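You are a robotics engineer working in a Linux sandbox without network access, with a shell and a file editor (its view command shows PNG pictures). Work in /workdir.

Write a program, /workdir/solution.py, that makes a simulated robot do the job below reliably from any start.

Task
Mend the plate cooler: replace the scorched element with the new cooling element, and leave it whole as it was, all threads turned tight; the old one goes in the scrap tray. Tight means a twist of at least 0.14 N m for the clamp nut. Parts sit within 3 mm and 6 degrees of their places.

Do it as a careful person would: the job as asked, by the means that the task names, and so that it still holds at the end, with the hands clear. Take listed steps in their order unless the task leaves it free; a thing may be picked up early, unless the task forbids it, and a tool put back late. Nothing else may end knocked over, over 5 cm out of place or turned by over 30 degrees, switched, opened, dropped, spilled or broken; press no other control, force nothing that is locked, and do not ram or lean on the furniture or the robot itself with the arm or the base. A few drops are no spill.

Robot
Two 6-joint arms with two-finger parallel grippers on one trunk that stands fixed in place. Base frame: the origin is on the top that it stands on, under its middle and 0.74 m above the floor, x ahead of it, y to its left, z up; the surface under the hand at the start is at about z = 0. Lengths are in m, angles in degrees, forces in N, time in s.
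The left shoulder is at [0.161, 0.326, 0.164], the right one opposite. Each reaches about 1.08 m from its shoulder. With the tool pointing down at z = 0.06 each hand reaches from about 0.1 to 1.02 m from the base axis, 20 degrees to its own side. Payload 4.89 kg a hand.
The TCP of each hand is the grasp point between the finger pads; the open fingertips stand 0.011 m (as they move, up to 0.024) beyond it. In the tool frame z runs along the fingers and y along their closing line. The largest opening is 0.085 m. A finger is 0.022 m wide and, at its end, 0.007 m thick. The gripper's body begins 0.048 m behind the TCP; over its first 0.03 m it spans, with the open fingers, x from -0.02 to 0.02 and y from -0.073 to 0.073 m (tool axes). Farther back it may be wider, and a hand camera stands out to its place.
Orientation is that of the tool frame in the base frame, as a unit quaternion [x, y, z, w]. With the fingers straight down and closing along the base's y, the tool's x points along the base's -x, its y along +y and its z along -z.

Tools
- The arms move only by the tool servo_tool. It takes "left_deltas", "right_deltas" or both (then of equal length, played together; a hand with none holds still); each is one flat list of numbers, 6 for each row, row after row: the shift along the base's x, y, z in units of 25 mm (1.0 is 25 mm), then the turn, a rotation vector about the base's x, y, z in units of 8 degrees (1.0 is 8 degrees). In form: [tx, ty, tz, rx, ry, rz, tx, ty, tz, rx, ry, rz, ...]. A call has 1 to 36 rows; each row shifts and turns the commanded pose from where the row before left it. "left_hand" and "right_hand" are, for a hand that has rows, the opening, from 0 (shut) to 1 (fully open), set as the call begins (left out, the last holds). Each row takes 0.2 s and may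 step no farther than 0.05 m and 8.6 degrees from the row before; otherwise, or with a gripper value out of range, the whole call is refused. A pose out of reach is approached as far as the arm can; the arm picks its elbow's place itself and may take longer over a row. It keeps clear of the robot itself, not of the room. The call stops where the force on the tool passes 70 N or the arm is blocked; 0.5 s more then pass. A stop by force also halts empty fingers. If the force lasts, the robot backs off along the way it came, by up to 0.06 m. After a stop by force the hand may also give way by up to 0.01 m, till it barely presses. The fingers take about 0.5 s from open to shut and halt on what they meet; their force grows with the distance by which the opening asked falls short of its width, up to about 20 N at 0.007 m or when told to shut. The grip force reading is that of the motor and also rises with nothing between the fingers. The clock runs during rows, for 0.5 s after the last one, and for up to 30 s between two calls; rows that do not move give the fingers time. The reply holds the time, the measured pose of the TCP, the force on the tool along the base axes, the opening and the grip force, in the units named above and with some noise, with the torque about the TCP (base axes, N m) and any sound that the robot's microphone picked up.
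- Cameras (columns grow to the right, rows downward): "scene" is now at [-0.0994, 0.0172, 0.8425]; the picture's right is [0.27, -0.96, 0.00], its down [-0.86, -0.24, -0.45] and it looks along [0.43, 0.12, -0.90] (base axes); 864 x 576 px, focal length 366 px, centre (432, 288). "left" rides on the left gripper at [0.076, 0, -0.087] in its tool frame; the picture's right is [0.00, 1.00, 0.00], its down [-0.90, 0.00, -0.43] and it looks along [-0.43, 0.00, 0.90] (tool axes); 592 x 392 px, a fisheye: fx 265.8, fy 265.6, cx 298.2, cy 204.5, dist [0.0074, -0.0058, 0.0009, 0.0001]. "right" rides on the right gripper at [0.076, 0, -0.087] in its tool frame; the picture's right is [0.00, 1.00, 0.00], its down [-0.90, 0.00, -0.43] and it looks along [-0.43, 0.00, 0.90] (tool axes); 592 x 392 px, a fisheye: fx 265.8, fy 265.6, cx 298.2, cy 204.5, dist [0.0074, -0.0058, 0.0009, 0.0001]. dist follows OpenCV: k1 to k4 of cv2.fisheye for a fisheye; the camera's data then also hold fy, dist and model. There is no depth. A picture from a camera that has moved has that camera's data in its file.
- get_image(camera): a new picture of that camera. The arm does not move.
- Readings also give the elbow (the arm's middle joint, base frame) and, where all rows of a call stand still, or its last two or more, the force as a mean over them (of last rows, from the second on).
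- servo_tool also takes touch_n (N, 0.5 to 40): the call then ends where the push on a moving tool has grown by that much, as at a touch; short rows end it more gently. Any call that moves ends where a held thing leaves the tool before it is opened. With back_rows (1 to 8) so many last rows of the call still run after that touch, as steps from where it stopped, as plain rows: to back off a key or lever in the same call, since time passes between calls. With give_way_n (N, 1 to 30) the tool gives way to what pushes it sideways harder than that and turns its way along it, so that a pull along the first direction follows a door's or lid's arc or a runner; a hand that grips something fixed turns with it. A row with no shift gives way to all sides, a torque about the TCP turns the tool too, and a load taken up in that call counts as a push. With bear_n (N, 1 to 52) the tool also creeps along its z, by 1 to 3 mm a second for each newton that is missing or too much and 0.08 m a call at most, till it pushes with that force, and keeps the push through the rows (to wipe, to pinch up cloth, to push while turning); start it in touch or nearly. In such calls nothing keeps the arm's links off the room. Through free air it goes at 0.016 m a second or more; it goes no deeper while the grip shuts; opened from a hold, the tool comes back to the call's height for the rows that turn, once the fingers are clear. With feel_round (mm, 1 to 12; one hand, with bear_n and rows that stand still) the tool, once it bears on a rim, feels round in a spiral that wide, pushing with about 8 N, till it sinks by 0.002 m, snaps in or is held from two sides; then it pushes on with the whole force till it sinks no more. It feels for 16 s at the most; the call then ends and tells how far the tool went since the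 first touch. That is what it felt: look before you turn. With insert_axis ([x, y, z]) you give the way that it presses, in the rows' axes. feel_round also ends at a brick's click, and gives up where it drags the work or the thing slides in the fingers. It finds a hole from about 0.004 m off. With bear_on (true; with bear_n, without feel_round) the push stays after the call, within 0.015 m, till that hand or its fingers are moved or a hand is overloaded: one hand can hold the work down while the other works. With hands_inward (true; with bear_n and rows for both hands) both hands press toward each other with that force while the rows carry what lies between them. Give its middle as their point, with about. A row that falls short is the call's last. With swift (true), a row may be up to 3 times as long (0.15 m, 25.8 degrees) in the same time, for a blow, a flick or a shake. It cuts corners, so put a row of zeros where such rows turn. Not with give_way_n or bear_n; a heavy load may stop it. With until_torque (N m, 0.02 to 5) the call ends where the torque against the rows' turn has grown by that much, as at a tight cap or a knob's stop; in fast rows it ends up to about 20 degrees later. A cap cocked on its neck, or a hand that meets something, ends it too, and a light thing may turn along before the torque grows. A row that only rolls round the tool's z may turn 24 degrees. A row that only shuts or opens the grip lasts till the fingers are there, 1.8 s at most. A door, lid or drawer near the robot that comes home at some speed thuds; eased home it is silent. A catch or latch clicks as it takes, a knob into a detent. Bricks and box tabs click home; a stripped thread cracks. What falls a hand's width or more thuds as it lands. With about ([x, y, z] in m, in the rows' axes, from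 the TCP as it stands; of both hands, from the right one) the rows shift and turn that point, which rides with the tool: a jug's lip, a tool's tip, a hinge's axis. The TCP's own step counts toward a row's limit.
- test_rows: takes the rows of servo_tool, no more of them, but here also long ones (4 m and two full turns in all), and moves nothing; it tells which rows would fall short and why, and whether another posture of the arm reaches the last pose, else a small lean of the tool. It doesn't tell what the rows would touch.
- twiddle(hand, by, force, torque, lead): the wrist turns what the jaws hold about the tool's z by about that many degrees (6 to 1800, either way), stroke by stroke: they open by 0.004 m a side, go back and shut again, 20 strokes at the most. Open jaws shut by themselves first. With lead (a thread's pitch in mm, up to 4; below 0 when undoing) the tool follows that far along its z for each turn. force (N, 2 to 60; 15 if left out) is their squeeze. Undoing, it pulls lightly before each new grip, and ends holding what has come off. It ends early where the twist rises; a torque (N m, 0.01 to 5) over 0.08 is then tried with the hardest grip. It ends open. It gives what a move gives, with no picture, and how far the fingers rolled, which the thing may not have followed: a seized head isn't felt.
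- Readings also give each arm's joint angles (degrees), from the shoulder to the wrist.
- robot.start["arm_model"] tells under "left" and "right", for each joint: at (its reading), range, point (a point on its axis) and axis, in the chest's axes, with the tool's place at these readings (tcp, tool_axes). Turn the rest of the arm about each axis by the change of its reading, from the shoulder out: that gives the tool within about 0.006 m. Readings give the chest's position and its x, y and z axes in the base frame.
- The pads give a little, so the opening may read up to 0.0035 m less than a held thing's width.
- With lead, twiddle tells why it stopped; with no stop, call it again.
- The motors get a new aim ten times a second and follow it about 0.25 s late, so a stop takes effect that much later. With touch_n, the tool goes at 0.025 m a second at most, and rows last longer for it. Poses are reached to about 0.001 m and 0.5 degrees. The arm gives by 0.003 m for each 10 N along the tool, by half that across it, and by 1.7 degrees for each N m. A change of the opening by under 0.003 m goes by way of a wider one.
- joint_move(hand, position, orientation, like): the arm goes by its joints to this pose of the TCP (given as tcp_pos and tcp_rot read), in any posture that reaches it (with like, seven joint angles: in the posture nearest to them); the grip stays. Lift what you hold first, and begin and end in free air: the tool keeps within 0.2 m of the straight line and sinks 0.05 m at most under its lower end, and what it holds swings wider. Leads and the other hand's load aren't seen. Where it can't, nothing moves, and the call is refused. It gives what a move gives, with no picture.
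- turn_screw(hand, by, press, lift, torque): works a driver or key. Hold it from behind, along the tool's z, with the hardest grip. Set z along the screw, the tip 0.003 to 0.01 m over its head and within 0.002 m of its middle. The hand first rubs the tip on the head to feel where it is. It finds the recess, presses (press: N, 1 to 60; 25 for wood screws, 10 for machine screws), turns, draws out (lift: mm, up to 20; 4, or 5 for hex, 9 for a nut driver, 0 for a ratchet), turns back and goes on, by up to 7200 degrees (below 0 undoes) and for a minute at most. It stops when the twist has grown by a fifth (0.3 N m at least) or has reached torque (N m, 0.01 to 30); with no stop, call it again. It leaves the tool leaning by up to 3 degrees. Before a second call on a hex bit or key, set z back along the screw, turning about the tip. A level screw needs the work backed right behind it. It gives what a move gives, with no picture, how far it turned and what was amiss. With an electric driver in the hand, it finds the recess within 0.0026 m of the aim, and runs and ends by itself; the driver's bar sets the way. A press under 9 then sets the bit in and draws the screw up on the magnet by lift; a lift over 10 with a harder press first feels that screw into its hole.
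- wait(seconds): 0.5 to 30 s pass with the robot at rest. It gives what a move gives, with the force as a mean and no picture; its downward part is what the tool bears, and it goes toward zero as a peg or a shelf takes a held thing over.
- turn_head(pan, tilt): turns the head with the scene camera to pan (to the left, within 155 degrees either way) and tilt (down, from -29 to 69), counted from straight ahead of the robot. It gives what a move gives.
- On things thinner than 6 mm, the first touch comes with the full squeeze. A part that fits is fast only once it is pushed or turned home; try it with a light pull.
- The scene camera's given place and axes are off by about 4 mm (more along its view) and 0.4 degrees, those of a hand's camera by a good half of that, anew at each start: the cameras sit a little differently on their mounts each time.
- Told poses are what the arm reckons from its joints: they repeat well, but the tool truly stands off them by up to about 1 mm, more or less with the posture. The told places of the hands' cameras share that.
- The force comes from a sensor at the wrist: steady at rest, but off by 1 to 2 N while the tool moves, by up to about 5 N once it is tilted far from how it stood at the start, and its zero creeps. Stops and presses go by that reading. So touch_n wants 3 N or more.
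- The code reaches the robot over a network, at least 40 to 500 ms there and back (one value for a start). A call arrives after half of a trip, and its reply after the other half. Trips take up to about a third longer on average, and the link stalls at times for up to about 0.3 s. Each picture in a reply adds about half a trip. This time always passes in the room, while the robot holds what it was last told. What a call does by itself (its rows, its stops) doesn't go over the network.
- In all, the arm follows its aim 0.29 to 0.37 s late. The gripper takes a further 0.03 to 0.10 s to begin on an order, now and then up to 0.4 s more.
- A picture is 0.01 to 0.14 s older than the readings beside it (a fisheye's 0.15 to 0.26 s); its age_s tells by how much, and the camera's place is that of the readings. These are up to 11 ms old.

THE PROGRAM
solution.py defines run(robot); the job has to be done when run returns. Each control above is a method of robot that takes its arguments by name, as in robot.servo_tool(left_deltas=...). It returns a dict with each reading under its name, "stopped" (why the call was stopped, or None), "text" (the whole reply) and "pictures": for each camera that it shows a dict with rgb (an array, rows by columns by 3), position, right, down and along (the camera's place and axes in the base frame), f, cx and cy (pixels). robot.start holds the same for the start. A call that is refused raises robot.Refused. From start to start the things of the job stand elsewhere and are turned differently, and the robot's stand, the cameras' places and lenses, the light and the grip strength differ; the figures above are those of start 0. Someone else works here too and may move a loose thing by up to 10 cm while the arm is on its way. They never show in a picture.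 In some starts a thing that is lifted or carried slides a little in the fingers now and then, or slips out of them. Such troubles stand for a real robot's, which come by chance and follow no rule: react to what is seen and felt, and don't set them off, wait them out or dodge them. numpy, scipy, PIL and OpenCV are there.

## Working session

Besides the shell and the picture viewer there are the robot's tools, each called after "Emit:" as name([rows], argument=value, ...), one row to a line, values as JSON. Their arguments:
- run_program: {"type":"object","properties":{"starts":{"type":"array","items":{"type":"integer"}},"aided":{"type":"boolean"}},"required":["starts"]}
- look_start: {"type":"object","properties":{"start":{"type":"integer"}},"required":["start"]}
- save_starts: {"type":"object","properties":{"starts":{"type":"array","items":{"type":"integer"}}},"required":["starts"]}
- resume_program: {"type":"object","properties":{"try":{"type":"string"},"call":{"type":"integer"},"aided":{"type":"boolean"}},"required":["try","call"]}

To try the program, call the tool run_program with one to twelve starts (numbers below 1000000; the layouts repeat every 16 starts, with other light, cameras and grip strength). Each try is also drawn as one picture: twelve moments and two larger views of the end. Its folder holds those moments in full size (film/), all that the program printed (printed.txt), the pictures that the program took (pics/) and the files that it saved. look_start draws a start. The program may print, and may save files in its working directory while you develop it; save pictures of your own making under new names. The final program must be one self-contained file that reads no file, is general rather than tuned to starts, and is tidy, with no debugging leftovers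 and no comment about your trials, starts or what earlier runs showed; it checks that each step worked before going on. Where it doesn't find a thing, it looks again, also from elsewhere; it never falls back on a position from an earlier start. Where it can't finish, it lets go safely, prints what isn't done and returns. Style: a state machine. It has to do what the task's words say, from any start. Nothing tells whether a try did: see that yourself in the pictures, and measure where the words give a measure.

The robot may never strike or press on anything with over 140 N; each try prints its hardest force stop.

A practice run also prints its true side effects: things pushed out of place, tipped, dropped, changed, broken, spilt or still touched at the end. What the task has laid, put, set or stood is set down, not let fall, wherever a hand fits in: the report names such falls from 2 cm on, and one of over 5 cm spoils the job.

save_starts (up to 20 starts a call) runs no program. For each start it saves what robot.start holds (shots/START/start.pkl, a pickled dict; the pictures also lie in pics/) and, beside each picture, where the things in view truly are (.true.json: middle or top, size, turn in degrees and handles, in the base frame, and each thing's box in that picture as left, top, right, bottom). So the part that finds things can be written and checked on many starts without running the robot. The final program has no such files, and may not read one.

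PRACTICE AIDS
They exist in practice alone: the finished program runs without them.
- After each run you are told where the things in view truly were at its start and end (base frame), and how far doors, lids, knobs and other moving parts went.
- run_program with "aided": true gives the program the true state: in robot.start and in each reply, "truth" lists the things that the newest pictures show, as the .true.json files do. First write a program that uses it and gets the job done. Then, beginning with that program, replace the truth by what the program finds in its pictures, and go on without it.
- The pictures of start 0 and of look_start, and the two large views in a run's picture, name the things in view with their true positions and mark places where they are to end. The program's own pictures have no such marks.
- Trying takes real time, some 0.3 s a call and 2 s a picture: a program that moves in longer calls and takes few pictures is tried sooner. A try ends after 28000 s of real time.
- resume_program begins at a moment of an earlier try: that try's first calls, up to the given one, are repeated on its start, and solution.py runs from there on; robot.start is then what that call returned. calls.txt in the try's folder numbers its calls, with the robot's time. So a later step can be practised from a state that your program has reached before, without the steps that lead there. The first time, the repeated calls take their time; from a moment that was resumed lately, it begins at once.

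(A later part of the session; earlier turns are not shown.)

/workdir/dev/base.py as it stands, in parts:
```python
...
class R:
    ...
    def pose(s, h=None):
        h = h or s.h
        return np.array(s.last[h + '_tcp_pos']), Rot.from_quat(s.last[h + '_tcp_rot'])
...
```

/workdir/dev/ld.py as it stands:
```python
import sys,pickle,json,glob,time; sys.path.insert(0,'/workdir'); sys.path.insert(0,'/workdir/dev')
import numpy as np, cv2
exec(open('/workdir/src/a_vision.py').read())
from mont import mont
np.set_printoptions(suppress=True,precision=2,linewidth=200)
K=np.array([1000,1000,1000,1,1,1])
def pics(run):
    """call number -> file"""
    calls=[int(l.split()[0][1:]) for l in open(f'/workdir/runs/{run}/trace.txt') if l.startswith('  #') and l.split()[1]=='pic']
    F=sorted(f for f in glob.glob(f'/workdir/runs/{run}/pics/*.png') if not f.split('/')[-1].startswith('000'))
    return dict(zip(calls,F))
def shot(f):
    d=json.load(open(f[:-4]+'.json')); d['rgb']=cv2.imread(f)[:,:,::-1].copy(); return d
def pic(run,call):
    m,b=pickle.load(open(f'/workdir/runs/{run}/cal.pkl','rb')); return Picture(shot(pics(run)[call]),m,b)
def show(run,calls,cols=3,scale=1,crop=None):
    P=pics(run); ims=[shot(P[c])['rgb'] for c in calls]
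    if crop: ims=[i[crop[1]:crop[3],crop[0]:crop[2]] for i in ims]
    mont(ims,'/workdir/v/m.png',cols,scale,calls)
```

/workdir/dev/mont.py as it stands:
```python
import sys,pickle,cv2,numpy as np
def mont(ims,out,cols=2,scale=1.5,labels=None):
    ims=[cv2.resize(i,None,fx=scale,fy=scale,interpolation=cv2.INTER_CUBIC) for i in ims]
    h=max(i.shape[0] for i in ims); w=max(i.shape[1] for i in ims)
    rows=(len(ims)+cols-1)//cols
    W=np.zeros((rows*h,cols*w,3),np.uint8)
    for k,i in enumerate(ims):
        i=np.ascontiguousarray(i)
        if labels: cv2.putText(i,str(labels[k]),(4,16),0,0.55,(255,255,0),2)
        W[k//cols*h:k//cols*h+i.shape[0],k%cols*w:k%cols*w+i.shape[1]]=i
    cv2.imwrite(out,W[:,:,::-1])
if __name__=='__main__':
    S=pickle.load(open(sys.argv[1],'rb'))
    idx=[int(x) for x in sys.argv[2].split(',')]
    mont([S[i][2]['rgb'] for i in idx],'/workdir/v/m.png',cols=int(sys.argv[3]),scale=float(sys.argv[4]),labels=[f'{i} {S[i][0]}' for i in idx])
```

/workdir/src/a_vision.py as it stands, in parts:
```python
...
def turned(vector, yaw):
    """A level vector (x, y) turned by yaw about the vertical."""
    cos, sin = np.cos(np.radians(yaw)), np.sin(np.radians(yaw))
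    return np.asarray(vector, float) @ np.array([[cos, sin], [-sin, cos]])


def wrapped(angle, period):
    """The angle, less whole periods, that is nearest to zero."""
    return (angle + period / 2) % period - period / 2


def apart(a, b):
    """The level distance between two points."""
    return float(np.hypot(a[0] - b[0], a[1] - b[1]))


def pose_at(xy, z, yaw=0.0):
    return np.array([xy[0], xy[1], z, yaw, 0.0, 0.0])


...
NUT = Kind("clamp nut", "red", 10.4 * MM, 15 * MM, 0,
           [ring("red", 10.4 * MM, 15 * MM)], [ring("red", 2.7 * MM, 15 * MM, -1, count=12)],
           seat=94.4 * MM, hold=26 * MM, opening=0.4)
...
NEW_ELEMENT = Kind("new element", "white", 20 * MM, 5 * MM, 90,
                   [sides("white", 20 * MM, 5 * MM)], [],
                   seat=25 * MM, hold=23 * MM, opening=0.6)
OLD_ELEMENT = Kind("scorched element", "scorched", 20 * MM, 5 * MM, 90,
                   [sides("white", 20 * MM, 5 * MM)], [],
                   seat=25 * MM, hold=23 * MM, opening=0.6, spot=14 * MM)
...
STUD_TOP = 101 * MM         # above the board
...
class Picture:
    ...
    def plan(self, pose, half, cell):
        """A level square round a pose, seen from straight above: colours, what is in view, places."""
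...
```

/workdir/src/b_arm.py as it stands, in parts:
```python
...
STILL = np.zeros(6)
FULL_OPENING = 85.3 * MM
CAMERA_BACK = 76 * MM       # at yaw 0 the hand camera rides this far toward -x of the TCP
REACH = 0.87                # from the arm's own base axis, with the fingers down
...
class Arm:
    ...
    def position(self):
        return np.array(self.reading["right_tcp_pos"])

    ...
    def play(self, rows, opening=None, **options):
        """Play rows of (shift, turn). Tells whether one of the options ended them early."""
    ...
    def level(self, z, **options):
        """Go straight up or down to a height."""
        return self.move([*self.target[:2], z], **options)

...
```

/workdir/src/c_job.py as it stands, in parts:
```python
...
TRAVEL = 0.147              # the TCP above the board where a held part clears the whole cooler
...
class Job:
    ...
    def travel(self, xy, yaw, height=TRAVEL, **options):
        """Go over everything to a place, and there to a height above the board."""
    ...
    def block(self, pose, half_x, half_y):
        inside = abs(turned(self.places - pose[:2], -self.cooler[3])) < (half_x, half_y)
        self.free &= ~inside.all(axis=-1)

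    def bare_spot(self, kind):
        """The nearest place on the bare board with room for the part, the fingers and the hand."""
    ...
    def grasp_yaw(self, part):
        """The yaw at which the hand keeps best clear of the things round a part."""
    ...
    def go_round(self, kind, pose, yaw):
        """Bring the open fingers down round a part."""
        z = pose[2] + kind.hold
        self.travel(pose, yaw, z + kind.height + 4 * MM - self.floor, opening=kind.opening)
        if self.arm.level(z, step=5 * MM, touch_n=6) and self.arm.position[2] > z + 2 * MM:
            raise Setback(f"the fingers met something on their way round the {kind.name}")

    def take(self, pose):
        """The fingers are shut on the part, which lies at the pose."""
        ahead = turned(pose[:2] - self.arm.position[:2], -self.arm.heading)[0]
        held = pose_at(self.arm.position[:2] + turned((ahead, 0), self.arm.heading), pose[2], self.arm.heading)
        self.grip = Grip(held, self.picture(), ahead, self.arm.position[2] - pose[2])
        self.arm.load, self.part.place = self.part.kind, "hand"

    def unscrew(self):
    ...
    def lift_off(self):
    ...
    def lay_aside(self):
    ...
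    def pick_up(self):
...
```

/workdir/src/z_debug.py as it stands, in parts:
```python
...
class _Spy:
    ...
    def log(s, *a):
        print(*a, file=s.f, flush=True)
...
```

```bash
cd /workdir; grep -n "STATE start_nut" -A 48 runs/013_start20/trace.txt | head -52 | cut -c1-260; grep "twidd" runs/013_start2*/trace.txt | sed 's/{.*}//' | cut -c1-230 | head -40
```

```text
571:STATE start_nut clamp nut call=423 real=717
572-  #424 t=676 servo 9r d=[  0.1  -0.2 120.9  -0. ]  p=[360.6  43.  157.9] F=[0.4, 0.5, -0.7] Tz=0.0 w=19.2 g=38.5  
573-  #425 t=679 servo 6r d=[-37.3 151.4   0.1  -0.1]  p=[324.2 194.7 158.3] F=[0.7, -0.1, -0.3] Tz=0.0 w=19.2 g=39.0  
574-  #426 t=685 servo 28r d=[  0.2   0.1  -0.  217.3]  p=[324.3 194.5 157.8] F=[0.3, 0.3, -0.4] Tz=0.01 w=19.2 g=38.7  
575-  #427 t=686 servo 1r d=[ -0.    0.  -13.5   0. ]  p=[324.2 194.8 144.4] F=[0.6, -0.1, 0.1] Tz=0.01 w=19.2 g=38.8  
576-  #428 t=687 servo 1r d=[0. 0. 0. 0.]  p=[324.2 194.9 144.4] F=[0.3, -0.1, 0.1] Tz=0.01 w=19.2 g=38.8  
577-  #429 pic clampnut:[324,194,126],15.0,0
578-    slide clamp nut 0.06
579-  #430 t=689 servo 5r d=[  0.   -0.2 -13.9   0.2] {'touch_n': 3} p=[324.8 195.  136.9] F=[3.1, 1.1, -0.4] Tz=0.0 w=19.2 g=38.8 stopped in row 5 (right hand): the force on the tool changed by as much as was asked; the commanded pose now lies on the row's li
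580-  #431 t=690 servo 1r d=[ 0.  -0.1 -1.   0.2]  p=[324.7 194.9 136.9] F=[3.3, 1.0, 0.9] Tz=0.01 w=19.2 g=38.8  
581-  #432 t=695 servo 14r d=[   0.    0.    0. -324.] {'until_torque': 0.08} p=[324.6 195.  136.5] F=[2.4, 3.1, -0.4] Tz=0.02 w=19.2 g=38.6  
582-  #433 t=697 servo 4r d=[0.  0.  2.  0.2]  p=[323.8 195.  137.1] F=[1.0, 1.9, -5.1] Tz=0.02 w=19.2 g=38.6  
583-  #434 t=698 servo 1r d=[ 0.   0.  -2.   0.2]  p=[324.1 194.8 136.6] F=[1.0, 3.4, -1.2] Tz=0.02 w=19.2 g=39.1  
584-STATE run_down clamp nut call=434 real=753
585-  #435 t=702 servo 15r d=[  0.    0.    0.  323.3] {'right_hand': 0.36} p=[323.6 194.3 136.1] F=[1.0, 0.2, -0.2] Tz=0.01 w=30.4 g=0.1  
586-  #436 t=703 servo 1r d=[-0.1 -0.2 -0.6 -0. ]  p=[323.7 194.3 135.4] F=[0.6, 0.1, -0.2] Tz=0.01 w=30.4 g=0.0  
587-  #437 t=704 servo 1r d=[0. 0. 0. 0.] {'right_hand': 0.2} p=[323.8 194.3 135.4] F=[0.3, -0.2, -0.4] Tz=-0.01 w=20.4 g=15.4  
588-  #438 t=708 servo 14r d=[   0.    0.    0. -324.] {'until_torque': 0.08} p=[324.  194.5 135.2] F=[2.6, 2.0, -0.2] Tz=0.02 w=19.2 g=12.3  
589-  #439 t=712 servo 15r d=[  0.   0.   0. 324.] {'right_hand': 0.36} p=[323.9 194.6 135.5] F=[0.6, 0.5, -0.3] Tz=0.0 w=30.8 g=0.0  
590-  #440 t=713 servo 1r d=[ 0.  -0.1 -0.6 -0.1]  p=[324.  194.6 135.6] F=[0.4, 0.4, -0.1] Tz=0.0 w=30.8 g=0.0  
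591-  #441 t=714 servo 1r d=[0. 0. 0. 0.] {'right_hand': 0.2} p=[324.1 194.4 135. ] F=[0.5, 0.3, 0.1] Tz=-0.01 w=20.4 g=14.2  
592-  #442 t=720 servo 14r d=[   0.    0.    0. -324.] {'until_torque': 0.08} p=[324.1 194.6 135. ] F=[3.1, 2.8, -0.5] Tz=0.01 w=19.6 g=11.9  
593-  #443 t=724 servo 15r d=[  0.    0.    0.  324.1] {'right_hand': 0.36} p=[323.7 193.8 134.9] F=[0.6, 0.2, -0.2] Tz=0.0 w=30.8 g=0.1  
594-  #444 t=725 servo 1r d=[ 0.   0.1 -0.6 -0. ]  p=[323.8 193.8 134.9] F=[0.5, 0.3, -0.4] Tz=0.01 w=30.8 g=0.1  
595-  #445 t=726 servo 1r d=[0. 0. 0. 0.] {'right_hand': 0.2} p=[323.8 194.1 134.5] F=[0.3, 1.0, -0.6] Tz=-0.02 w=20.4 g=18.9  
596-  #446 t=731 servo 14r d=[   0.    0.    0. -324.] {'until_torque': 0.08} p=[324.  193.9 133.8] F=[1.3, 0.7, -0.3] Tz=0.02 w=20.4 g=17.7  
597-  #447 t=735 servo 15r d=[  0.   0.   0. 324.] {'right_hand': 0.36} p=[324.1 194.  134.3] F=[1.0, 0.2, -0.1] Tz=0.01 w=30.4 g=0.0  
598-  #448 t=736 servo 1r d=[-0.1  0.3 -0.6 -0.1]  p=[323.8 194.9 133.5] F=[0.6, 0.1, -0.2] Tz=0.0 w=30.4 g=0.1  
599-  #449 t=737 servo 1r d=[0. 0. 0. 0.] {'right_hand': 0.2} p=[324.2 194.6 133.7] F=[0.6, 0.2, -0.1] Tz=0.01 w=20.9 g=18.1  
600-  #450 t=741 servo 14r d=[   0.    0.    0. -324.] {'until_torque': 0.08} p=[324.1 194.5 133. ] F=[0.8, 0.6, -0.3] Tz=0.03 w=20.9 g=18.0  
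601-  #451 t=745 servo 15r d=[  0.    0.    0.  324.1] {'right_hand': 0.36} p=[323.7 194.5 133.5] F=[0.7, 0.5, -0.5] Tz=0.01 w=31.2 g=0.0  
602-  #452 t=746 servo 1r d=[ 0.1 -0.2 -0.6 -0.3]  p=[323.7 194.5 133.4] F=[0.8, 0.3, -0.6] Tz=0.02 w=31.2 g=0.0  
603-  #453 t=748 servo 1r d=[0. 0. 0. 0.] {'right_hand': 0.2} p=[323.9 194.5 133.5] F=[0.9, 0.4, -0.4] Tz=0.0 w=20.9 g=17.8  
604-  #454 t=752 servo 14r d=[   0.    0.    0. -324.] {'until_torque': 0.08} p=[323.9 194.2 132.8] F=[0.0, -0.2, -0.2] Tz=0.04 w=20.9 g=18.6  
605-  #455 t=756 servo 15r d=[  0.    0.    0.  324.3] {'right_hand': 0.36} p=[323.9 194.  133.1] F=[0.3, -0.5, -0.1] Tz=0.02 w=31.2 g=0.0  
606-  #456 t=757 servo 1r d=[ 0.   0.1 -0.6 -0.3]  p=[323.9 194.  133. ] F=[0.3, -0.1, -0.2] Tz=0.01 w=31.2 g=0.0  
607-  #457 t=758 servo 1r d=[0. 0. 0. 0.] {'right_hand': 0.2} p=[323.9 194.4 132.9] F=[0.4, 0.8, -0.1] Tz=0.03 w=20.4 g=18.0  
608-  #458 t=762 servo 14r d=[   0.    0.    0. -324.] {'until_torque': 0.08} p=[324.  194.2 132.4] F=[1.2, 0.3, -0.1] Tz=-0.06 w=19.6 g=16.1 stopped in row 13 (right hand): the torque grew by the amount asked; the commanded pose is now the measured one 
609-  #459 t=775 twidd 1r d=[0. 0. 0. 0.] {'hand': 'right', 'by': 360, 'force': 20, 'torque': 0.2, 'lead': 0.7} p=[324.4 194.4 132.4] F=[0.7, -0.1, -0.3] Tz=0.01 w=29.5 g=0.1 the twist at the wrist rose to the torque asked for ['fingers rolled: 18.0', 'strokes
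610-  #460 t=776 servo 2r d=[ 0.   0.  25.8  0. ]  p=[324.7 194.3 158.3] F=[0.5, -0.2, -0.7] Tz=0.0 w=29.5 g=0.1  
611-  #461 t=779 servo 11r d=[-0.7 -0.  -0.  80.8] {'right_hand': 0.0} p=[324.1 194.2 158. ] F=[0.6, 0.1, -0.3] Tz=0.01 w=0.0 g=31.5  
612-  #462 t=780 servo 1r d=[-0.1  0.1 -7.9 -0. ]  p=[323.  194.1 150.4] F=[0.8, 0.2, -0.4] Tz=0.02 w=0.0 g=30.9  
613-  #463 t=782 servo 5r d=[  0.3   0.1 -12.1  -0.1] {'touch_n': 3} p=[324.3 194.3 143.9] F=[0.6, 0.0, 0.6] Tz=0.01 w=0.0 g=31.2 stopped in row 5 (right hand): the force on the tool changed by as much as was asked; the commanded pose now lies on the row's lin
614-    probe -0.3
615-  #464 t=783 servo 1r d=[ 0.2  0.  14.3 -0.1]  p=[324.2 194.3 157.9] F=[0.4, 0.2, -0.4] Tz=0.0 w=0.0 g=31.8  
616-  #465 t=784 servo 2r d=[ 50.9 -25.    0.1  -0. ]  p=[374.9 169.6 158.5] F=[0.5, -0.1, -0.3] Tz=0.01 w=0.0 g=31.4  
617-  #466 t=785 servo 1r d=[0. 0. 0. 0.]  p=[374.6 169.7 158.4] F=[0.7, 0.0, -0.5] Tz=0.01 w=0.0 g=31.3  
618-  #467 pic coolingelement:[300,170,40],-91.0,1 heatsink:[300,170,54],-90.0,1 squarefan:[300,171,76],-90.0,1 filterguard:[300,170,90],-91.0,1 studcollar:[325,196,100],-62.0,0 studcollar:[275,145,101],8.0,1 clampnut:[325,195,113],-57.0,0 coldplate:[300,170,6
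619-    fit plate [299.05, 169.52, 11.2, -0.31, 0.0, 0.0] 0.91
--
633:STATE start_nut clamp nut call=476 real=895
634-  #477 t=798 servo 9r d=[ -0.1  -0.2 121.    0. ]  p=[340.8 295.8 158.5] F=[0.6, -0.1, -0.6] Tz=0.0 w=19.2 g=38.8  
runs/013_start20/trace.txt:  #459 t=775 twidd 1r d=[0. 0. 0. 0.]  p=[324.4 194.4 132.4] F=[0.7, -0.1, -0.3] Tz=0.01 w=29.5 g=0.1 the twist at the wrist rose to the torque asked for ['fingers rolled: 18.0', 'strokes: 2']
runs/013_start20/trace.txt:  #508 t=892 twidd 1r d=[0. 0. 0. 0.]  p=[273.7 144.5 131.2] F=[0.9, -0.5, -0.2] Tz=0.01 w=31.6 g=0.2  ['fingers rolled: 360.0', 'strokes: 3']
runs/013_start20/trace.txt:  #509 t=916 twidd 1r d=[0. 0. 0. 0.]  p=[274.2 144.6 130.8] F=[0.6, 0.1, -0.7] Tz=0.01 w=31.6 g=0.1 the twist at the wrist rose to the torque asked for ['fingers rolled: 112.0', 'strokes: 3']
runs/013_start20/trace.txt:  #521 t=943 twidd 1r d=[0. 0. 0. 0.]  p=[274.3 145.  131.5] F=[0.3, 0.1, -0.4] Tz=0.02 w=29.5 g=0.0 the twist at the wrist rose to the torque asked for ['fingers rolled: 7.0', 'strokes: 2']
runs/013_start20/trace.txt:  #526 t=960 twidd 1r d=[0. 0. 0. 0.]  p=[324.7 194.8 131.4] F=[0.7, -0.2, -0.1] Tz=0.02 w=31.2 g=0.0 the twist at the wrist rose to the torque asked for ['fingers rolled: 0.0', 'strokes: 2']
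runs/013_start21/trace.txt:  #467 t=815 twidd 1r d=[0. 0. 0. 0.]  p=[276.1 145.4 131.3] F=[0.1, 0.3, 0.0] Tz=0.01 w=29.6 g=0.1 the twist at the wrist rose to the torque asked for ['fingers rolled: 63.0', 'strokes: 3']
runs/013_start21/trace.txt:  #513 t=931 twidd 1r d=[0. 0. 0. 0.]  p=[225.3  95.6 131.7] F=[1.1, -0.2, 0.5] Tz=0.04 w=29.6 g=0.1  ['fingers rolled: 360.0', 'strokes: 3']
runs/013_start21/trace.txt:  #514 t=968 twidd 1r d=[0. 0. 0. 0.]  p=[225.6  95.3 130.9] F=[0.5, -0.3, 0.2] Tz=0.04 w=29.6 g=0.0 the twist at the wrist rose to the torque asked for ['fingers rolled: 261.0', 'strokes: 4']
runs/013_start21/trace.txt:  #526 t=993 twidd 1r d=[0. 0. 0. 0.]  p=[226.1  95.3 131.3] F=[0.5, -1.0, 1.0] Tz=0.02 w=29.6 g=0.1 the twist at the wrist rose to the torque asked for ['fingers rolled: 0.0', 'strokes: 2']
runs/013_start21/trace.txt:  #531 t=1010 twidd 1r d=[0. 0. 0. 0.]  p=[275.7 145.3 131.5] F=[0.5, 0.0, 0.6] Tz=0.01 w=29.6 g=0.1 the twist at the wrist rose to the torque asked for ['fingers rolled: 0.0', 'strokes: 2']
runs/013_start22/trace.txt:  #510 t=941 twidd 1r d=[0. 0. 0. 0.]  p=[325.3 194.1 131.8] F=[0.3, -0.6, -0.3] Tz=-0.03 w=29.5 g=0.0 the twist at the wrist rose to the torque asked for ['fingers rolled: 15.0', 'strokes: 2']
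runs/013_start22/trace.txt:  #563 t=1072 twidd 1r d=[0. 0. 0. 0.]  p=[274.8 145.1 131.5] F=[0.1, -0.1, -0.6] Tz=-0.03 w=29.5 g=0.1 the twist at the wrist rose to the torque asked for ['fingers rolled: 117.0', 'strokes: 3']
runs/013_start22/trace.txt:  #575 t=1099 twidd 1r d=[0. 0. 0. 0.]  p=[276.6 145.3 131.8] F=[0.0, 0.1, -0.1] Tz=-0.02 w=29.5 g=0.0 the twist at the wrist rose to the torque asked for ['fingers rolled: 1.0', 'strokes: 2']
runs/013_start22/trace.txt:  #580 t=1118 twidd 1r d=[0. 0. 0. 0.]  p=[325.9 194.6 132.1] F=[-0.1, -0.2, -0.2] Tz=-0.03 w=31.7 g=0.1 the twist at the wrist rose to the torque asked for ['fingers rolled: 17.0', 'strokes: 2']
runs/013_start23/trace.txt:  #478 t=765 twidd 1r d=[0. 0. 0. 0.]  p=[274.7 144.2 132.5] F=[-0.1, 0.0, -1.7] Tz=-0.02 w=31.9 g=0.0 the twist at the wrist rose to the torque asked for ['fingers rolled: 82.0', 'strokes: 3']
runs/013_start23/trace.txt:  #527 t=901 twidd 1r d=[0. 0. 0. 0.]  p=[224.6  94.7 131. ] F=[-0.5, 0.4, -2.0] Tz=-0.01 w=30.0 g=0.1 the twist at the wrist rose to the torque asked for ['fingers rolled: 346.0', 'strokes: 5']
runs/013_start23/trace.txt:  #539 t=925 twidd 1r d=[0. 0. 0. 0.]  p=[223.6  95.1 131.6] F=[-0.6, 0.8, -1.7] Tz=-0.02 w=30.7 g=0.0 the twist at the wrist rose to the torque asked for ['fingers rolled: 1.0', 'strokes: 2']
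runs/013_start23/trace.txt:  #544 t=942 twidd 1r d=[0. 0. 0. 0.]  p=[273.  145.  131.8] F=[-0.3, 0.9, -1.5] Tz=-0.01 w=30.7 g=0.0 the twist at the wrist rose to the torque asked for ['fingers rolled: 9.0', 'strokes: 2']
runs/013_start24/trace.txt:  #546 t=881 twidd 1r d=[0. 0. 0. 0.]  p=[325.3 195.3 131.8] F=[0.6, 0.5, -0.2] Tz=0.01 w=29.7 g=0.1 the twist at the wrist rose to the torque asked for ['fingers rolled: 37.0', 'strokes: 3']
runs/013_start24/trace.txt:  #618 t=1042 twidd 1r d=[0. 0. 0. 0.]  p=[275.2 146.1 132.7] F=[0.3, 0.0, -0.5] Tz=0.02 w=29.7 g=0.0  ['fingers rolled: 360.0', 'strokes: 4']
runs/013_start24/trace.txt:  #619 t=1058 twidd 1r d=[0. 0. 0. 0.]  p=[275.  146.  132.6] F=[0.4, 0.1, -0.1] Tz=0.0 w=29.7 g=0.1 the twist at the wrist rose to the torque asked for ['fingers rolled: 61.0', 'strokes: 3']
runs/013_start24/trace.txt:  #631 t=1083 twidd 1r d=[0. 0. 0. 0.]  p=[276.1 145.8 131.7] F=[0.3, 0.6, -0.2] Tz=0.02 w=30.7 g=0.0 the twist at the wrist rose to the torque asked for ['fingers rolled: 1.0', 'strokes: 2']
runs/013_start24/trace.txt:  #636 t=1099 twidd 1r d=[0. 0. 0. 0.]  p=[326.5 195.6 132.1] F=[0.3, 0.6, 0.0] Tz=0.01 w=30.7 g=0.1 the twist at the wrist rose to the torque asked for ['fingers rolled: 0.0', 'strokes: 2']
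runs/013_start25/trace.txt:  #458 t=774 twidd 1r d=[0. 0. 0. 0.]  p=[325.4 195.3 132.7] F=[1.2, 0.3, -0.7] Tz=0.01 w=29.6 g=0.2 the twist at the wrist rose to the torque asked for ['fingers rolled: 29.0', 'strokes: 2']
runs/013_start25/trace.txt:  #507 t=904 twidd 1r d=[0. 0. 0. 0.]  p=[275.  145.2 132. ] F=[0.8, 0.6, 0.3] Tz=0.0 w=29.6 g=0.1 the twist at the wrist rose to the torque asked for ['fingers rolled: 268.0', 'strokes: 4']
runs/013_start25/trace.txt:  #519 t=930 twidd 1r d=[0. 0. 0. 0.]  p=[275.6 145.1 132.8] F=[1.0, 0.8, 0.2] Tz=0.0 w=31.6 g=0.1 the twist at the wrist rose to the torque asked for ['fingers rolled: 20.0', 'strokes: 2']
runs/013_start25/trace.txt:  #524 t=947 twidd 1r d=[0. 0. 0. 0.]  p=[326.1 194.7 131.9] F=[0.9, -0.2, -0.5] Tz=0.01 w=31.6 g=0.0 the twist at the wrist rose to the torque asked for ['fingers rolled: 0.0', 'strokes: 2']
```

```bash
cd /workdir; grep -n "#275 " -A 75 runs/013_start22/trace.txt | grep -v "r d=.*\]  p=" | cut -c1-200 | head -60
```

```text
366:  #275 t=513 servo 1r d=[0. 0. 0. 0.] {'right_hand': 0.6} p=[270.9 -49.4  37.8] F=[-0.1, 0.0, 0.2] Tz=-0.01 w=50.9 g=0.0  
370-  #279 pic scorchedelement:[270,-49,17],-90.0,0
371-    search scrap tray [([270.7, -49.8,  11.3,   0. ])]
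372-    fit scrap tray [270.92, -50.29, 11.62, -0.0, -0.05, -0.18] 1.00
373-    search scorched element [([271.6, -51. ,  15.6,   0. ])]
374-PRINT scorched element: tray
375-STATE pick_up new element call=279 real=585
376-  #280 t=523 servo 14r d=[-81.  409.8 -23.   -0.1] {'right_hand': 0.6} p=[265.7 360.4 158.8] F=[-0.3, -0.4, -0.4] Tz=0.0 w=50.9 g=0.1  
378-  #282 pic 
379-    search new element [([266.4, 360.5,  21.1,   0. ])]
380-    fit new element [265.34, 359.7, 21.09, -0.08, 0.0, 0.0] 1.00
382-  #284 t=529 servo 2r d=[ 0.1 -0.2 -9.   0.1] {'touch_n': 6} p=[265.  359.6  44.5] F=[-0.1, -0.2, 0.2] Tz=-0.02 w=50.9 g=0.0  
383-  #285 t=530 servo 1r d=[0. 0. 0. 0.] {'right_hand': 0.0} p=[265.2 360.1  48.3] F=[-0.6, -1.6, 7.0] Tz=-0.01 w=0.0 g=26.9  
384-  #286 t=532 servo 1r d=[0. 0. 0. 0.] {'right_hand': 0.6} p=[265.2 360.   48.1] F=[-0.2, -0.3, -0.1] Tz=-0.01 w=50.9 g=0.0  
385-PRINT Trying again: the fingers did not meet the new element.
386-STATE pick_up new element call=286 real=594
388-  #288 t=537 servo 4r d=[76.1  0.2 53.6  0. ] {'right_hand': 0.0} p=[341.7 359.  210.6] F=[-0.4, -0.1, -0.2] Tz=-0.03 w=0.0 g=29.4  
390-  #290 pic coolingelement:[265,362,22],-90.0,0
391-    search new element [([266.8, 361.1,  21.1,   0. ]), ([273.1, 198.6,  21.1,   0. ]), ([330.6, 197.8,  21.1,   0. ])]
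394-  #293 pic 
397-  #296 pic 
398-    search new element [([266.8, 361.1,  21.1,   0. ])]
399-    search new element [([266.1, 361.1,  21.1,   0. ])]
400-    fit new element [266.16, 361.06, 21.51, -0.16, 0.0, 0.0] 1.00
401-  #297 t=547 servo 2r d=[-49.5 -18.9   0.5  -0.3] {'right_hand': 0.6} p=[266.7 360.8 158.6] F=[-0.4, -0.3, 0.0] Tz=-0.03 w=51.6 g=0.0  
403-  #299 pic 
404-    search new element [([265.4, 361.8,  21.5,   0. ])]
405-    fit new element [264.51, 361.11, 21.51, -0.5, 0.0, 0.0] 0.75
407-  #301 t=552 servo 2r d=[-0.1 -0.1 -9.1  0.2] {'touch_n': 6} p=[264.5 361.6  44.8] F=[0.0, -0.1, -0.5] Tz=-0.02 w=51.6 g=0.0  
408-  #302 t=554 servo 1r d=[0. 0. 0. 0.] {'right_hand': 0.0} p=[264.9 362.1  48.2] F=[0.6, 0.3, 5.6] Tz=-0.02 w=0.0 g=27.1  
409-  #303 t=556 servo 1r d=[0. 0. 0. 0.] {'right_hand': 0.6} p=[264.9 362.1  48.2] F=[-0.2, -0.4, 0.3] Tz=-0.01 w=50.9 g=0.0  
410-PRINT Trying again: the fingers did not meet the new element.
411-STATE pick_up new element call=303 real=615
413-  #305 t=560 servo 4r d=[76.1  0.4 53.7  0.4] {'right_hand': 0.0} p=[340.2 361.2 210.5] F=[-0.3, -0.2, -0.1] Tz=-0.01 w=0.0 g=29.3  
415-  #307 pic coolingelement:[266,344,21],-90.0,24
416-    search new element [([266.7, 344. ,  21.5,   0. ]), ([272.7, 199.3,  21.5,   0. ]), ([330.5, 197.7,  21.5,   0. ])]
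419-  #310 pic 
422-  #313 pic 
423-    search new element [([265.9, 343.3,  21.5,   0. ])]
424-    search new element [([265.9, 344. ,  21.5,   0. ])]
425-    fit new element [266.33, 343.28, 22.18, -0.63, 0.0, 0.0] 0.74
426-  #314 t=571 servo 3r d=[-54.5 -35.    0.5  -0.5] {'right_hand': 0.6} p=[266.1 343.6 158.7] F=[-0.4, 0.1, 0.1] Tz=-0.01 w=51.1 g=0.0  
428-  #316 pic 
429-    search new element [([265.6, 344. ,  22.2,   0. ])]
430-    fit new element [265.3, 344.36, 22.18, -6.05, 0.0, 0.0] 0.59
432-  #318 t=577 servo 2r d=[-0.   0.1 -9.   0. ] {'touch_n': 6} p=[265.1 344.1  45.7] F=[-0.3, 0.0, 0.0] Tz=-0.01 w=51.1 g=0.0  
433-  #319 t=578 servo 1r d=[0. 0. 0. 0.] {'right_hand': 0.0} p=[265.1 344.1  45.7] F=[-0.4, -0.5, 0.1] Tz=-0.01 w=0.0 g=28.1  
434-  #320 t=580 servo 1r d=[0. 0. 0. 0.] {'right_hand': 0.6} p=[265.1 344.1  45.7] F=[0.0, -0.5, 0.0] Tz=-0.02 w=50.9 g=0.1  
435-PRINT Trying again: the fingers did not meet the new element.
436-STATE pick_up new element call=320 real=633
438-  #322 t=584 servo 4r d=[76.1  0.2 53.2  6. ] {'right_hand': 0.0} p=[342.  344.6 210.7] F=[-0.2, -0.3, -0.2] Tz=-0.02 w=0.0 g=30.4  
440-  #324 pic coolingelement:[219,311,13],-89.0,0
441-    search new element [([221.7, 312.2,  22.2,   0. ])]
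```

```bash
cd /workdir; grep -n "#279 " -A 125 runs/013_start24/trace.txt | grep -v "r d=.*\]  p=" | grep -v "pic $" | cut -c1-170 | head -75; echo;  grep -n "#35[0-9] " -A 1 runs/013_start23/trace.txt | cut -c1-200
```

```text
375:  #279 t=454 servo 14r d=[-81.5 409.5 -23.1  -0.3] {'right_hand': 0.6} p=[265.2 360.2 158.5] F=[0.3, 0.0, 0.0] Tz=0.0 w=50.8 g=0.1  
378-    search new element [([266. , 362. ,  20.7,   0. ])]
379-    fit new element [265.37, 361.36, 20.74, 0.01, 0.0, 0.0] 1.00
381-  #283 t=459 servo 2r d=[-0.   0.3 -9.1 -0. ] {'touch_n': 6} p=[265.5 361.4  44.6] F=[0.4, 0.6, 0.4] Tz=0.01 w=50.8 g=0.2  
382-  #284 t=460 servo 1r d=[0. 0. 0. 0.] {'right_hand': 0.0} p=[266.  361.6  44.2] F=[0.1, 0.4, 0.2] Tz=0.01 w=0.0 g=30.4  
383-  #285 t=462 servo 1r d=[0. 0. 0. 0.] {'right_hand': 0.6} p=[266.  361.6  44.5] F=[0.2, 0.3, 0.4] Tz=-0.01 w=50.8 g=0.1  
384-PRINT Trying again: the fingers did not meet the new element.
385-STATE pick_up new element call=285 real=508
387-  #287 t=466 servo 4r d=[76.1  0.3 53.   0.2] {'right_hand': 0.0} p=[341.  361.7 211.1] F=[-0.2, 0.4, 0.2] Tz=0.0 w=0.0 g=29.5  
389-  #289 pic coolingelement:[265,315,13],-91.0,0
390-    search new element [([266.1, 317.1,  20.7,   0. ]), ([271.9, 201.4,  20.7,   0. ]), ([330. , 201.7,  20.7,   0. ])]
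397-    search new element [([265.4, 314.9,  20.7,   0. ])]
398-    search new element [([265.4, 317.1,  20.7,   0. ])]
399-    fit new element [266.0, 315.97, 11.49, -1.2, 0.0, 0.0] 1.00
400-  #296 t=474 servo 3r d=[-56.1 -41.5   0.2  -1.3] {'right_hand': 0.6} p=[266.1 315.7 158.4] F=[0.2, 0.6, 0.0] Tz=0.01 w=50.8 g=0.1  
403-    search new element [([266.5, 316.4,  11.5,   0. ])]
404-    fit new element [266.06, 316.01, 11.49, -1.16, 0.0, 0.0] 1.00
406-  #300 t=479 servo 2r d=[ 0.1 -0.1 -8.8 -0.3] {'touch_n': 6} p=[266.3 316.3  40.8] F=[0.2, -0.2, 1.2] Tz=0.01 w=50.8 g=0.2 stopped in row 2 (right hand): the force on
407-PRINT Trying again: the fingers met something on their way round the new element.
408-STATE pick_up new element call=300 real=523
410-  #302 t=483 servo 4r d=[75.9  0.1 53.   1.7] {'right_hand': 0.0} p=[341.7 316.  211.3] F=[-0.1, 0.6, 0.0] Tz=0.01 w=0.0 g=29.0  
412-  #304 pic coolingelement:[210,333,13],-99.0,0
413-    search new element [([211.1, 333.9,  11.5, -10. ]), ([270.8, 198.4,  11.5,   0. ])]
420-    search new element [([211.1, 333.9,  11.5, -10. ])]
421-    search new element [([211.1, 333.9,  11.5, -10. ])]
422-    fit new element [210.74, 333.86, 11.26, -9.07, 0.0, 0.0] 1.00
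423-  #311 t=491 servo 3r d=[-56.  -39.9   0.6  -9.2] {'right_hand': 0.6} p=[210.7 334.4 158.6] F=[0.5, 0.6, 0.3] Tz=0.01 w=50.8 g=0.0  
426-    search new element []
427-PRINT Trying again: the new element does not lie where it did.
428-STATE pick_up new element call=313 real=535
429-  #314 t=494 servo 4r d=[76.  -0.1 52.8  9.2] {'right_hand': 0.0} p=[286.4 334.2 211. ] F=[0.0, 0.4, 0.2] Tz=-0.01 w=0.0 g=30.0  
432-    search new element [([210.7, 333.9,  11.3, -10. ]), ([274.3, 197.4,  11.3,   0. ])]
439-    search new element [([210.7, 333.9,  11.3, -10. ])]
440-    search new element [([210.7, 333.1,  11.3, -10. ])]
441-    fit new element [210.59, 333.68, 11.98, -9.01, 0.0, 0.0] 1.00
442-  #323 t=502 servo 3r d=[-55.9 -40.5   0.2  -9.4] {'right_hand': 0.6} p=[210.4 334.  158.9] F=[0.1, 0.6, -0.2] Tz=0.01 w=51.2 g=0.0  
445-    search new element []
446-PRINT Trying again: the new element does not lie where it did.
447-STATE pick_up new element call=325 real=547
448-  #326 t=505 servo 4r d=[76.  -0.  52.7  9.1] {'right_hand': 0.0} p=[286.7 333.5 211.7] F=[-0.2, 0.4, 0.1] Tz=0.0 w=0.0 g=26.1  
451-    search new element [([210.6, 333.7,  12. , -10. ]), ([272.7, 198. ,  12. ,   0. ]), ([335.6, 136.5,  12. ,   0. ])]
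458-    search new element [([210.6, 334.4,  12. , -10. ])]
459-    search new element [([210.6, 333.7,  12. , -10. ])]
460-    fit new element [210.57, 333.92, 11.42, -9.08, 0.0, 0.0] 1.00
461-  #335 t=513 servo 3r d=[-55.7 -39.7  -0.   -9.4] {'right_hand': 0.6} p=[210.9 334.  158.4] F=[0.0, 0.9, 0.2] Tz=0.01 w=50.8 g=0.2  
464-    search new element []
465-PRINT Trying again: the new element does not lie where it did.
466-STATE pick_up new element call=337 real=557
467-  #338 t=516 servo 4r d=[75.8  0.1 53.   9.4] {'right_hand': 0.0} p=[286.  334.  210.8] F=[-0.3, 0.5, -0.2] Tz=0.0 w=0.0 g=30.1  
470-    search new element [([210.6, 333.9,  11.4, -10. ]), ([273.9, 196.3,  11.4,   0. ]), ([335.6, 135.3,  11.4,   0. ])]
477-    search new element [([211.3, 333.9,  11.4, -10. ])]
478-    search new element [([210.6, 333.2,  11.4, -10. ])]
479-    fit new element [210.88, 333.85, 11.25, -9.09, 0.0, 0.0] 1.00
480-  #347 t=524 servo 3r d=[-55.8 -40.3   0.3  -9.4] {'right_hand': 0.6} p=[210.4 333.9 159. ] F=[0.3, 1.0, -0.2] Tz=0.01 w=51.2 g=0.1  
483-    search new element []
484-PRINT Trying again: the new element does not lie where it did.
485-STATE pick_up new element call=349 real=570
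486-  #350 t=527 servo 4r d=[76.2  0.2 52.6  9.2] {'right_hand': 0.0} p=[287.2 333.7 210.7] F=[-0.4, 0.6, 0.1] Tz=-0.01 w=0.0 g=29.4  
489-    search new element [([210.9, 333.8,  11.2, -10. ]), ([272.7, 197.1,  11.2,   0. ]), ([335.5, 135.8,  11.2,   0. ])]
496-    search new element [([210.9, 333.8,  11.2, -10. ])]
497-    search new element [([210.9, 333.1,  11.2, -10. ])]
498-    fit new element [210.67, 333.64, 11.57, -9.06, 0.0, 0.0] 1.00
499-  #359 t=535 servo 3r d=[-55.8 -40.   -0.   -9.3] {'right_hand': 0.6} p=[210.8 333.9 158.5] F=[0.0, 0.7, 0.4] Tz=0.01 w=51.5 g=0.1  

471:  #350 t=557 servo 5r d=[ 59.6 126.8   0.    0. ] {'right_hand': 0.85} p=[384.5 246.8 157.9] F=[-0.5, 0.7, -1.9] Tz=-0.01 w=72.7 g=0.1  
472:  #351 t=558 servo 1r d=[0. 0. 0. 0.]  p=[384.5 246.4 157.8] F=[-0.7, 0.3, -1.9] Tz=-0.01 w=72.7 g=0.1  
473:  #352 pic 
474-    search guard [([384.3, 246.7,  11.4,   0. ])]
--
476:  #353 t=560 servo 7r d=[  -0.5    0.  -113.1    0.1]  p=[383.6 246.2  45.3] F=[-0.3, 1.0, -1.5] Tz=0.0 w=72.7 g=0.0  
477:  #354 t=562 servo 3r d=[  0.1   0.2 -13.4  -0.1] {'touch_n': 6} p=[383.7 247.2  34. ] F=[-1.6, 0.8, 3.9] Tz=0.01 w=73.9 g=1.7  
478:  #355 t=563 servo 1r d=[0. 0. 0. 0.] {'right_hand': 0.0} p=[384.2 246.   35. ] F=[-1.5, -2.7, 7.3] Tz=-0.02 w=0.0 g=10.9  
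479:  #356 t=565 servo 1r d=[0. 0. 0. 0.] {'right_hand': 0.85} p=[384.2 245.8  34.7] F=[0.1, 0.5, -1.8] Tz=-0.01 w=72.7 g=0.0  
480-PRINT Trying again: the fingers did not meet the guard.
--
482:  #357 t=567 servo 9r d=[ -0.1   0.4 125.4  -0.1]  p=[384.  246.6 157.2] F=[-0.5, 1.0, -2.1] Tz=-0.02 w=72.7 g=0.1  
483:  #358 t=569 servo 4r d=[76.   0.1 53.  -0.1] {'right_hand': 0.0} p=[459.2 246.6 209.7] F=[-0.7, 1.1, -1.4] Tz=-0.02 w=0.0 g=16.9  
484:  #359 t=570 servo 1r d=[0. 0. 0. 0.]  p=[459.7 246.8 209.9] F=[-1.1, 1.1, -2.0] Tz=-0.02 w=0.0 g=16.9  
485-  #360 pic filterguard:[385,319,16],-90.0,0
```

```bash
cd /workdir; cat > dev/x.py <<'E'
from ld import *
ims=[shot(pics(r)[c])['rgb'] for r,c in (('013_start24',298),('013_start24',313),('013_start22',310),('013_start22',316))]
mont([i[0:300,150:450] for i in ims],'/workdir/v/m.png',4,1,[298,313,310,316])
p=pic('013_start24',313); rgb,_,_=p.plan(pose_at((.2107,.3339),.0162,-9),.016,.004); l=np.log(rgb+.025); print(l[...,1]); print(l[...,2]-l[...,0])
E
python dev/x.py
```

```text
[[ 0.14  0.11  0.09  0.06  0.07  0.05  0.04  0.06  0.05]
 [ 0.1   0.08  0.07  0.04  0.05  0.04  0.04  0.05  0.04]
 [ 0.07  0.05  0.04  0.02  0.03  0.02  0.03  0.03  0.02]
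 [ 0.03  0.03  0.02 -0.    0.01  0.02  0.01  0.01 -0.01]
 [ 0.02 -0.   -0.01 -0.01  0.    0.01 -0.01 -0.01 -0.04]
 [-0.03 -0.04 -0.03 -0.03 -0.01 -0.01 -0.02 -0.04 -0.03]
 [-0.06 -0.06 -0.03 -0.05 -0.03 -0.05 -0.05 -0.03 -0.05]
 [-0.07 -0.07 -0.05 -0.07 -0.06 -0.05 -0.05 -0.06 -0.04]
 [-0.08 -0.07 -0.08 -0.08 -0.08 -0.05 -0.05 -0.03 -0.02]]
[[0.25 0.24 0.25 0.24 0.24 0.24 0.24 0.25 0.24]
 [0.25 0.25 0.25 0.24 0.25 0.24 0.24 0.25 0.25]
 [0.25 0.24 0.24 0.23 0.25 0.24 0.25 0.24 0.24]
 [0.24 0.24 0.24 0.24 0.24 0.24 0.24 0.24 0.23]
 [0.24 0.23 0.24 0.24 0.23 0.24 0.23 0.24 0.24]
 [0.24 0.24 0.24 0.24 0.24 0.23 0.25 0.23 0.24]
 [0.23 0.23 0.24 0.23 0.23 0.24 0.23 0.23 0.24]
 [0.22 0.22 0.22 0.23 0.24 0.23 0.23 0.22 0.23]
 [0.22 0.23 0.23 0.23 0.23 0.22 0.22 0.25 0.23]]
```

View /workdir/v/m.png

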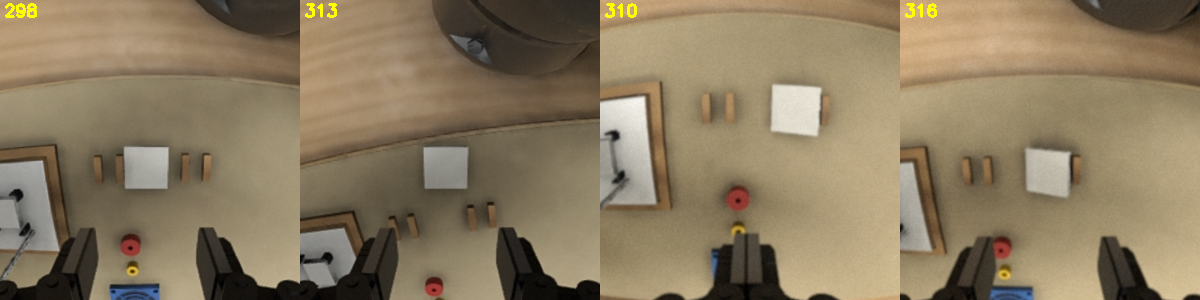

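```bash
cd /workdir; cat > dev/exp_drop.py <<'E'


# ================= drop experiment =================
import pickle as _pickle, traceback as _tb
np.set_printoptions(suppress=True, precision=1, linewidth=220)
NAMES = {'clamp nut': 'clamp nut', 'collar': 'stud collar', 'guard': 'filter guard', 'fan': 'square fan', 'heat sink': 'heat sink', 'new element': 'cooling element', 'scorched element': 'scorched element'}


class Exp(Job):
    def shot(self, xy, yaw, height):
        out = xy[:2] + turned((CAMERA_BACK, 0), yaw) - self.arm.axis
        out *= np.clip(np.hypot(*out), 0.35, REACH - 0.03) / np.hypot(*out)
        self.travel(self.arm.axis + out, yaw, height, opening=0.0)
        self.arm.play([STILL])
        rep = self.robot.get_image(camera='right')
        return rep['pictures']['right'], rep['truth']

    def observe(self, part, mode):
        kind = part.kind; at = self.arm.position.copy()
        self.robot.wait(seconds=2)
        shots = [self.shot(at, 0, 0.2)]
        others = [o.pose[:2] if o.place != 'fitted' else self.seat(o)[:2] for o in self.parts if o is not part and o.kind is kind]
        T = [t for t in shots[0][1] if t['name'] == NAMES[kind.name]]
        if others and T:
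            T = [t for t in T if apart(t['centre'], others[0]) > 0.004]
        if not T:
            print(kind.name, mode, 'not seen'); self.data.append(dict(kind=kind.name, mode=mode, at=at, shots=shots, truth=None)); return None
        t = T[0]; c = np.array(t['centre']); s = (0.234 + self.floor - c[2]) / 0.234
        for off in ((-0.01, -0.07), (-0.09, 0), (-0.01, 0.07), (0.03, 0)):
            shots.append(self.shot(c[:2] + np.array(off) * s, 0, TRAVEL))
        self.data.append(dict(kind=kind.name, mode=mode, at=at, shots=shots, truth=t, cooler=self.cooler.copy(), parts=[(p.kind.name, p.place, p.pose) for p in self.parts]))
        print(kind.name, mode, 'from', (at - self.cooler[:3]) * 1000, 'to', (c - self.cooler[:3]) * 1000, t.get('yaw'), t.get('tilt'))
        _pickle.dump((self.mount, self.board_colour, self.data), open('drops.pkl', 'wb'))
        return t

    def let_go(self, kind):
        self.arm.load = None
        return (2 * kind.half + 0.005) / FULL_OPENING

    def drop(self, part, mode):
        arm, kind, rng = self.arm, part.kind, self.rng
        seat = self.seat(part)
        if mode == 'over':
            self.travel(seat[:2] + rng.normal(0, 0.0012, 2), 0)
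            lowest = (kind.seat + 0.03 if 'element' in kind.name else STUD_TOP + 0.004) + kind.hold
            arm.level(self.floor + rng.uniform(lowest, TRAVEL), step=0.01)
            arm.play([STILL], self.let_go(kind))
        else:
            spot, _ = self.bare_spot(kind)
            f = rng.uniform(0.1, 0.4) if mode == 'near' else rng.uniform(0.5, 0.9)
            self.travel(seat[:2] + f * (spot[:2] - seat[:2]), 0)
            d = (spot[:2] - seat[:2]); d *= 0.025 / np.hypot(*d)
            arm.play([[*d, 0, 0, 0, 0]] * 2, self.let_go(kind))
            arm.target = arm.aim
        part.place = 'astray'

    def run(self):
        self.data = []; self.rng = np.random.default_rng(int(self.robot.start['pictures']['right']['rgb'].sum()))
        state = self.make_room
        while state != self.next_step:
            state = state()
        for part in self.parts:
            self.plan = [(part, 'aside')]; kind = part.kind
            try:
                if kind is NUT: self.unscrew()
                elif kind is NEW_ELEMENT: self.pick_up()
                else: self.lift_off()
                modes = [self.rng.choice(['far', 'near']), self.rng.choice(['over', 'near', 'far']), 'over'] if not kind.symmetry else ['far', self.rng.choice(['near', 'over'])] if kind is not NEW_ELEMENT else ['over', 'near', 'over']
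                if kind is OLD_ELEMENT: modes = ['far', 'near']
                for mode in modes:
                    self.drop(part, mode)
                    t = self.observe(part, mode)
                    if t is None:
                        part.pose = pose_at((1, 1), 0); break
                    c = np.array(t['centre']); part.pose = pose_at(c, c[2] - kind.height / 2, wrapped(t.get('yaw') or 0, 90))
                    on_stack = c[2] > 0.032 and apart(c, self.cooler) < 0.06
                    if (t.get('tilt') or 0) > 8 and not (kind.symmetry and on_stack and t['tilt'] < 40):
                        break
                    if (t.get('tilt') or 0) > 8:
                        part.pose[2] -= 0.004
                    yaw = self.grasp_yaw(part)
                    self.go_round(kind, part.pose - [0, 0, 0.0007, 0, 0, 0], yaw); self.arm.play([STILL], 0.0); self.take(part.pose)
                    self.arm.level(self.floor + TRAVEL, step=0.007)
                    if (t.get('tilt') or 0) > 8: break
                if part.place == 'hand':
                    self.lay_aside()
            except Setback as e:
                print('setback', kind.name, str(e)[:60]); self.arm.load = None
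                self.arm.level(self.floor + TRAVEL, step=0.007)
                if part.pose is None: part.pose = pose_at((1, 1), 0)
            part.place = 'aside'
            self.block(part.pose, kind.half + 0.01, kind.half + 0.01)


def run(robot):
    try:
        Exp(robot).run()
    except Exception:
        print(_tb.format_exc()[-400:])
E
cat src/a_vision.py src/b_arm.py src/c_job.py dev/exp_drop.py > solution.py; python -c "import solution"; python - <<'E'
import json,glob
f=sorted(glob.glob('/workdir/shots/0/pics/*right*.true.json'))[0]; d=json.load(open(f)); print(str(d)[:1200])
E
```

```text
{'time_s': 0.0, 'things': [{'name': 'cooling element', 'centre': [0.265, 0.36, 0.022], 'size': [0.04, 0.04, 0.005], 'yaw': -90.0, 'tilt': 0, 'foot_top_z': [0.02, 0.025], 'box': [471, 67, 499, 96]}, {'name': 'heat sink', 'centre': [0.3, 0.17, 0.053], 'size': [0.059, 0.059, 0.024], 'yaw': -90.0, 'tilt': 0, 'foot_top_z': [0.041, 0.065], 'box': [372, 63, 386, 103]}, {'name': 'square fan', 'centre': [0.3, 0.17, 0.075], 'size': [0.059, 0.059, 0.02], 'yaw': -90.0, 'tilt': 0, 'foot_top_z': [0.065, 0.085], 'box': [376, 61, 430, 108]}, {'name': 'filter guard', 'centre': [0.3, 0.17, 0.09], 'size': [0.059, 0.059, 0.009], 'yaw': -90.0, 'tilt': 0, 'foot_top_z': [0.085, 0.094], 'box': [380, 61, 434, 110]}, {'name': 'stud collar', 'centre': [0.325, 0.195, 0.1], 'size': [0.013, 0.013, 0.011], 'yaw': -90.0, 'tilt': 0, 'foot_top_z': [0.094, 0.105]}, {'name': 'stud collar', 'centre': [0.275, 0.145, 0.1], 'size': [0.013, 0.013, 0.011], 'yaw': -90.0, 'tilt': 0, 'foot_top_z': [0.094, 0.105]}, {'name': 'clamp nut', 'centre': [0.325, 0.195, 0.113], 'size': [0.021, 0.021, 0.015], 'yaw': -90.0, 'tilt': 0, 'foot_top_z': [0.105, 0.12], 'box': [419, 97, 440, 116]}, {'name': 'clamp nut', 'centre': [0.275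, 0.145,
```

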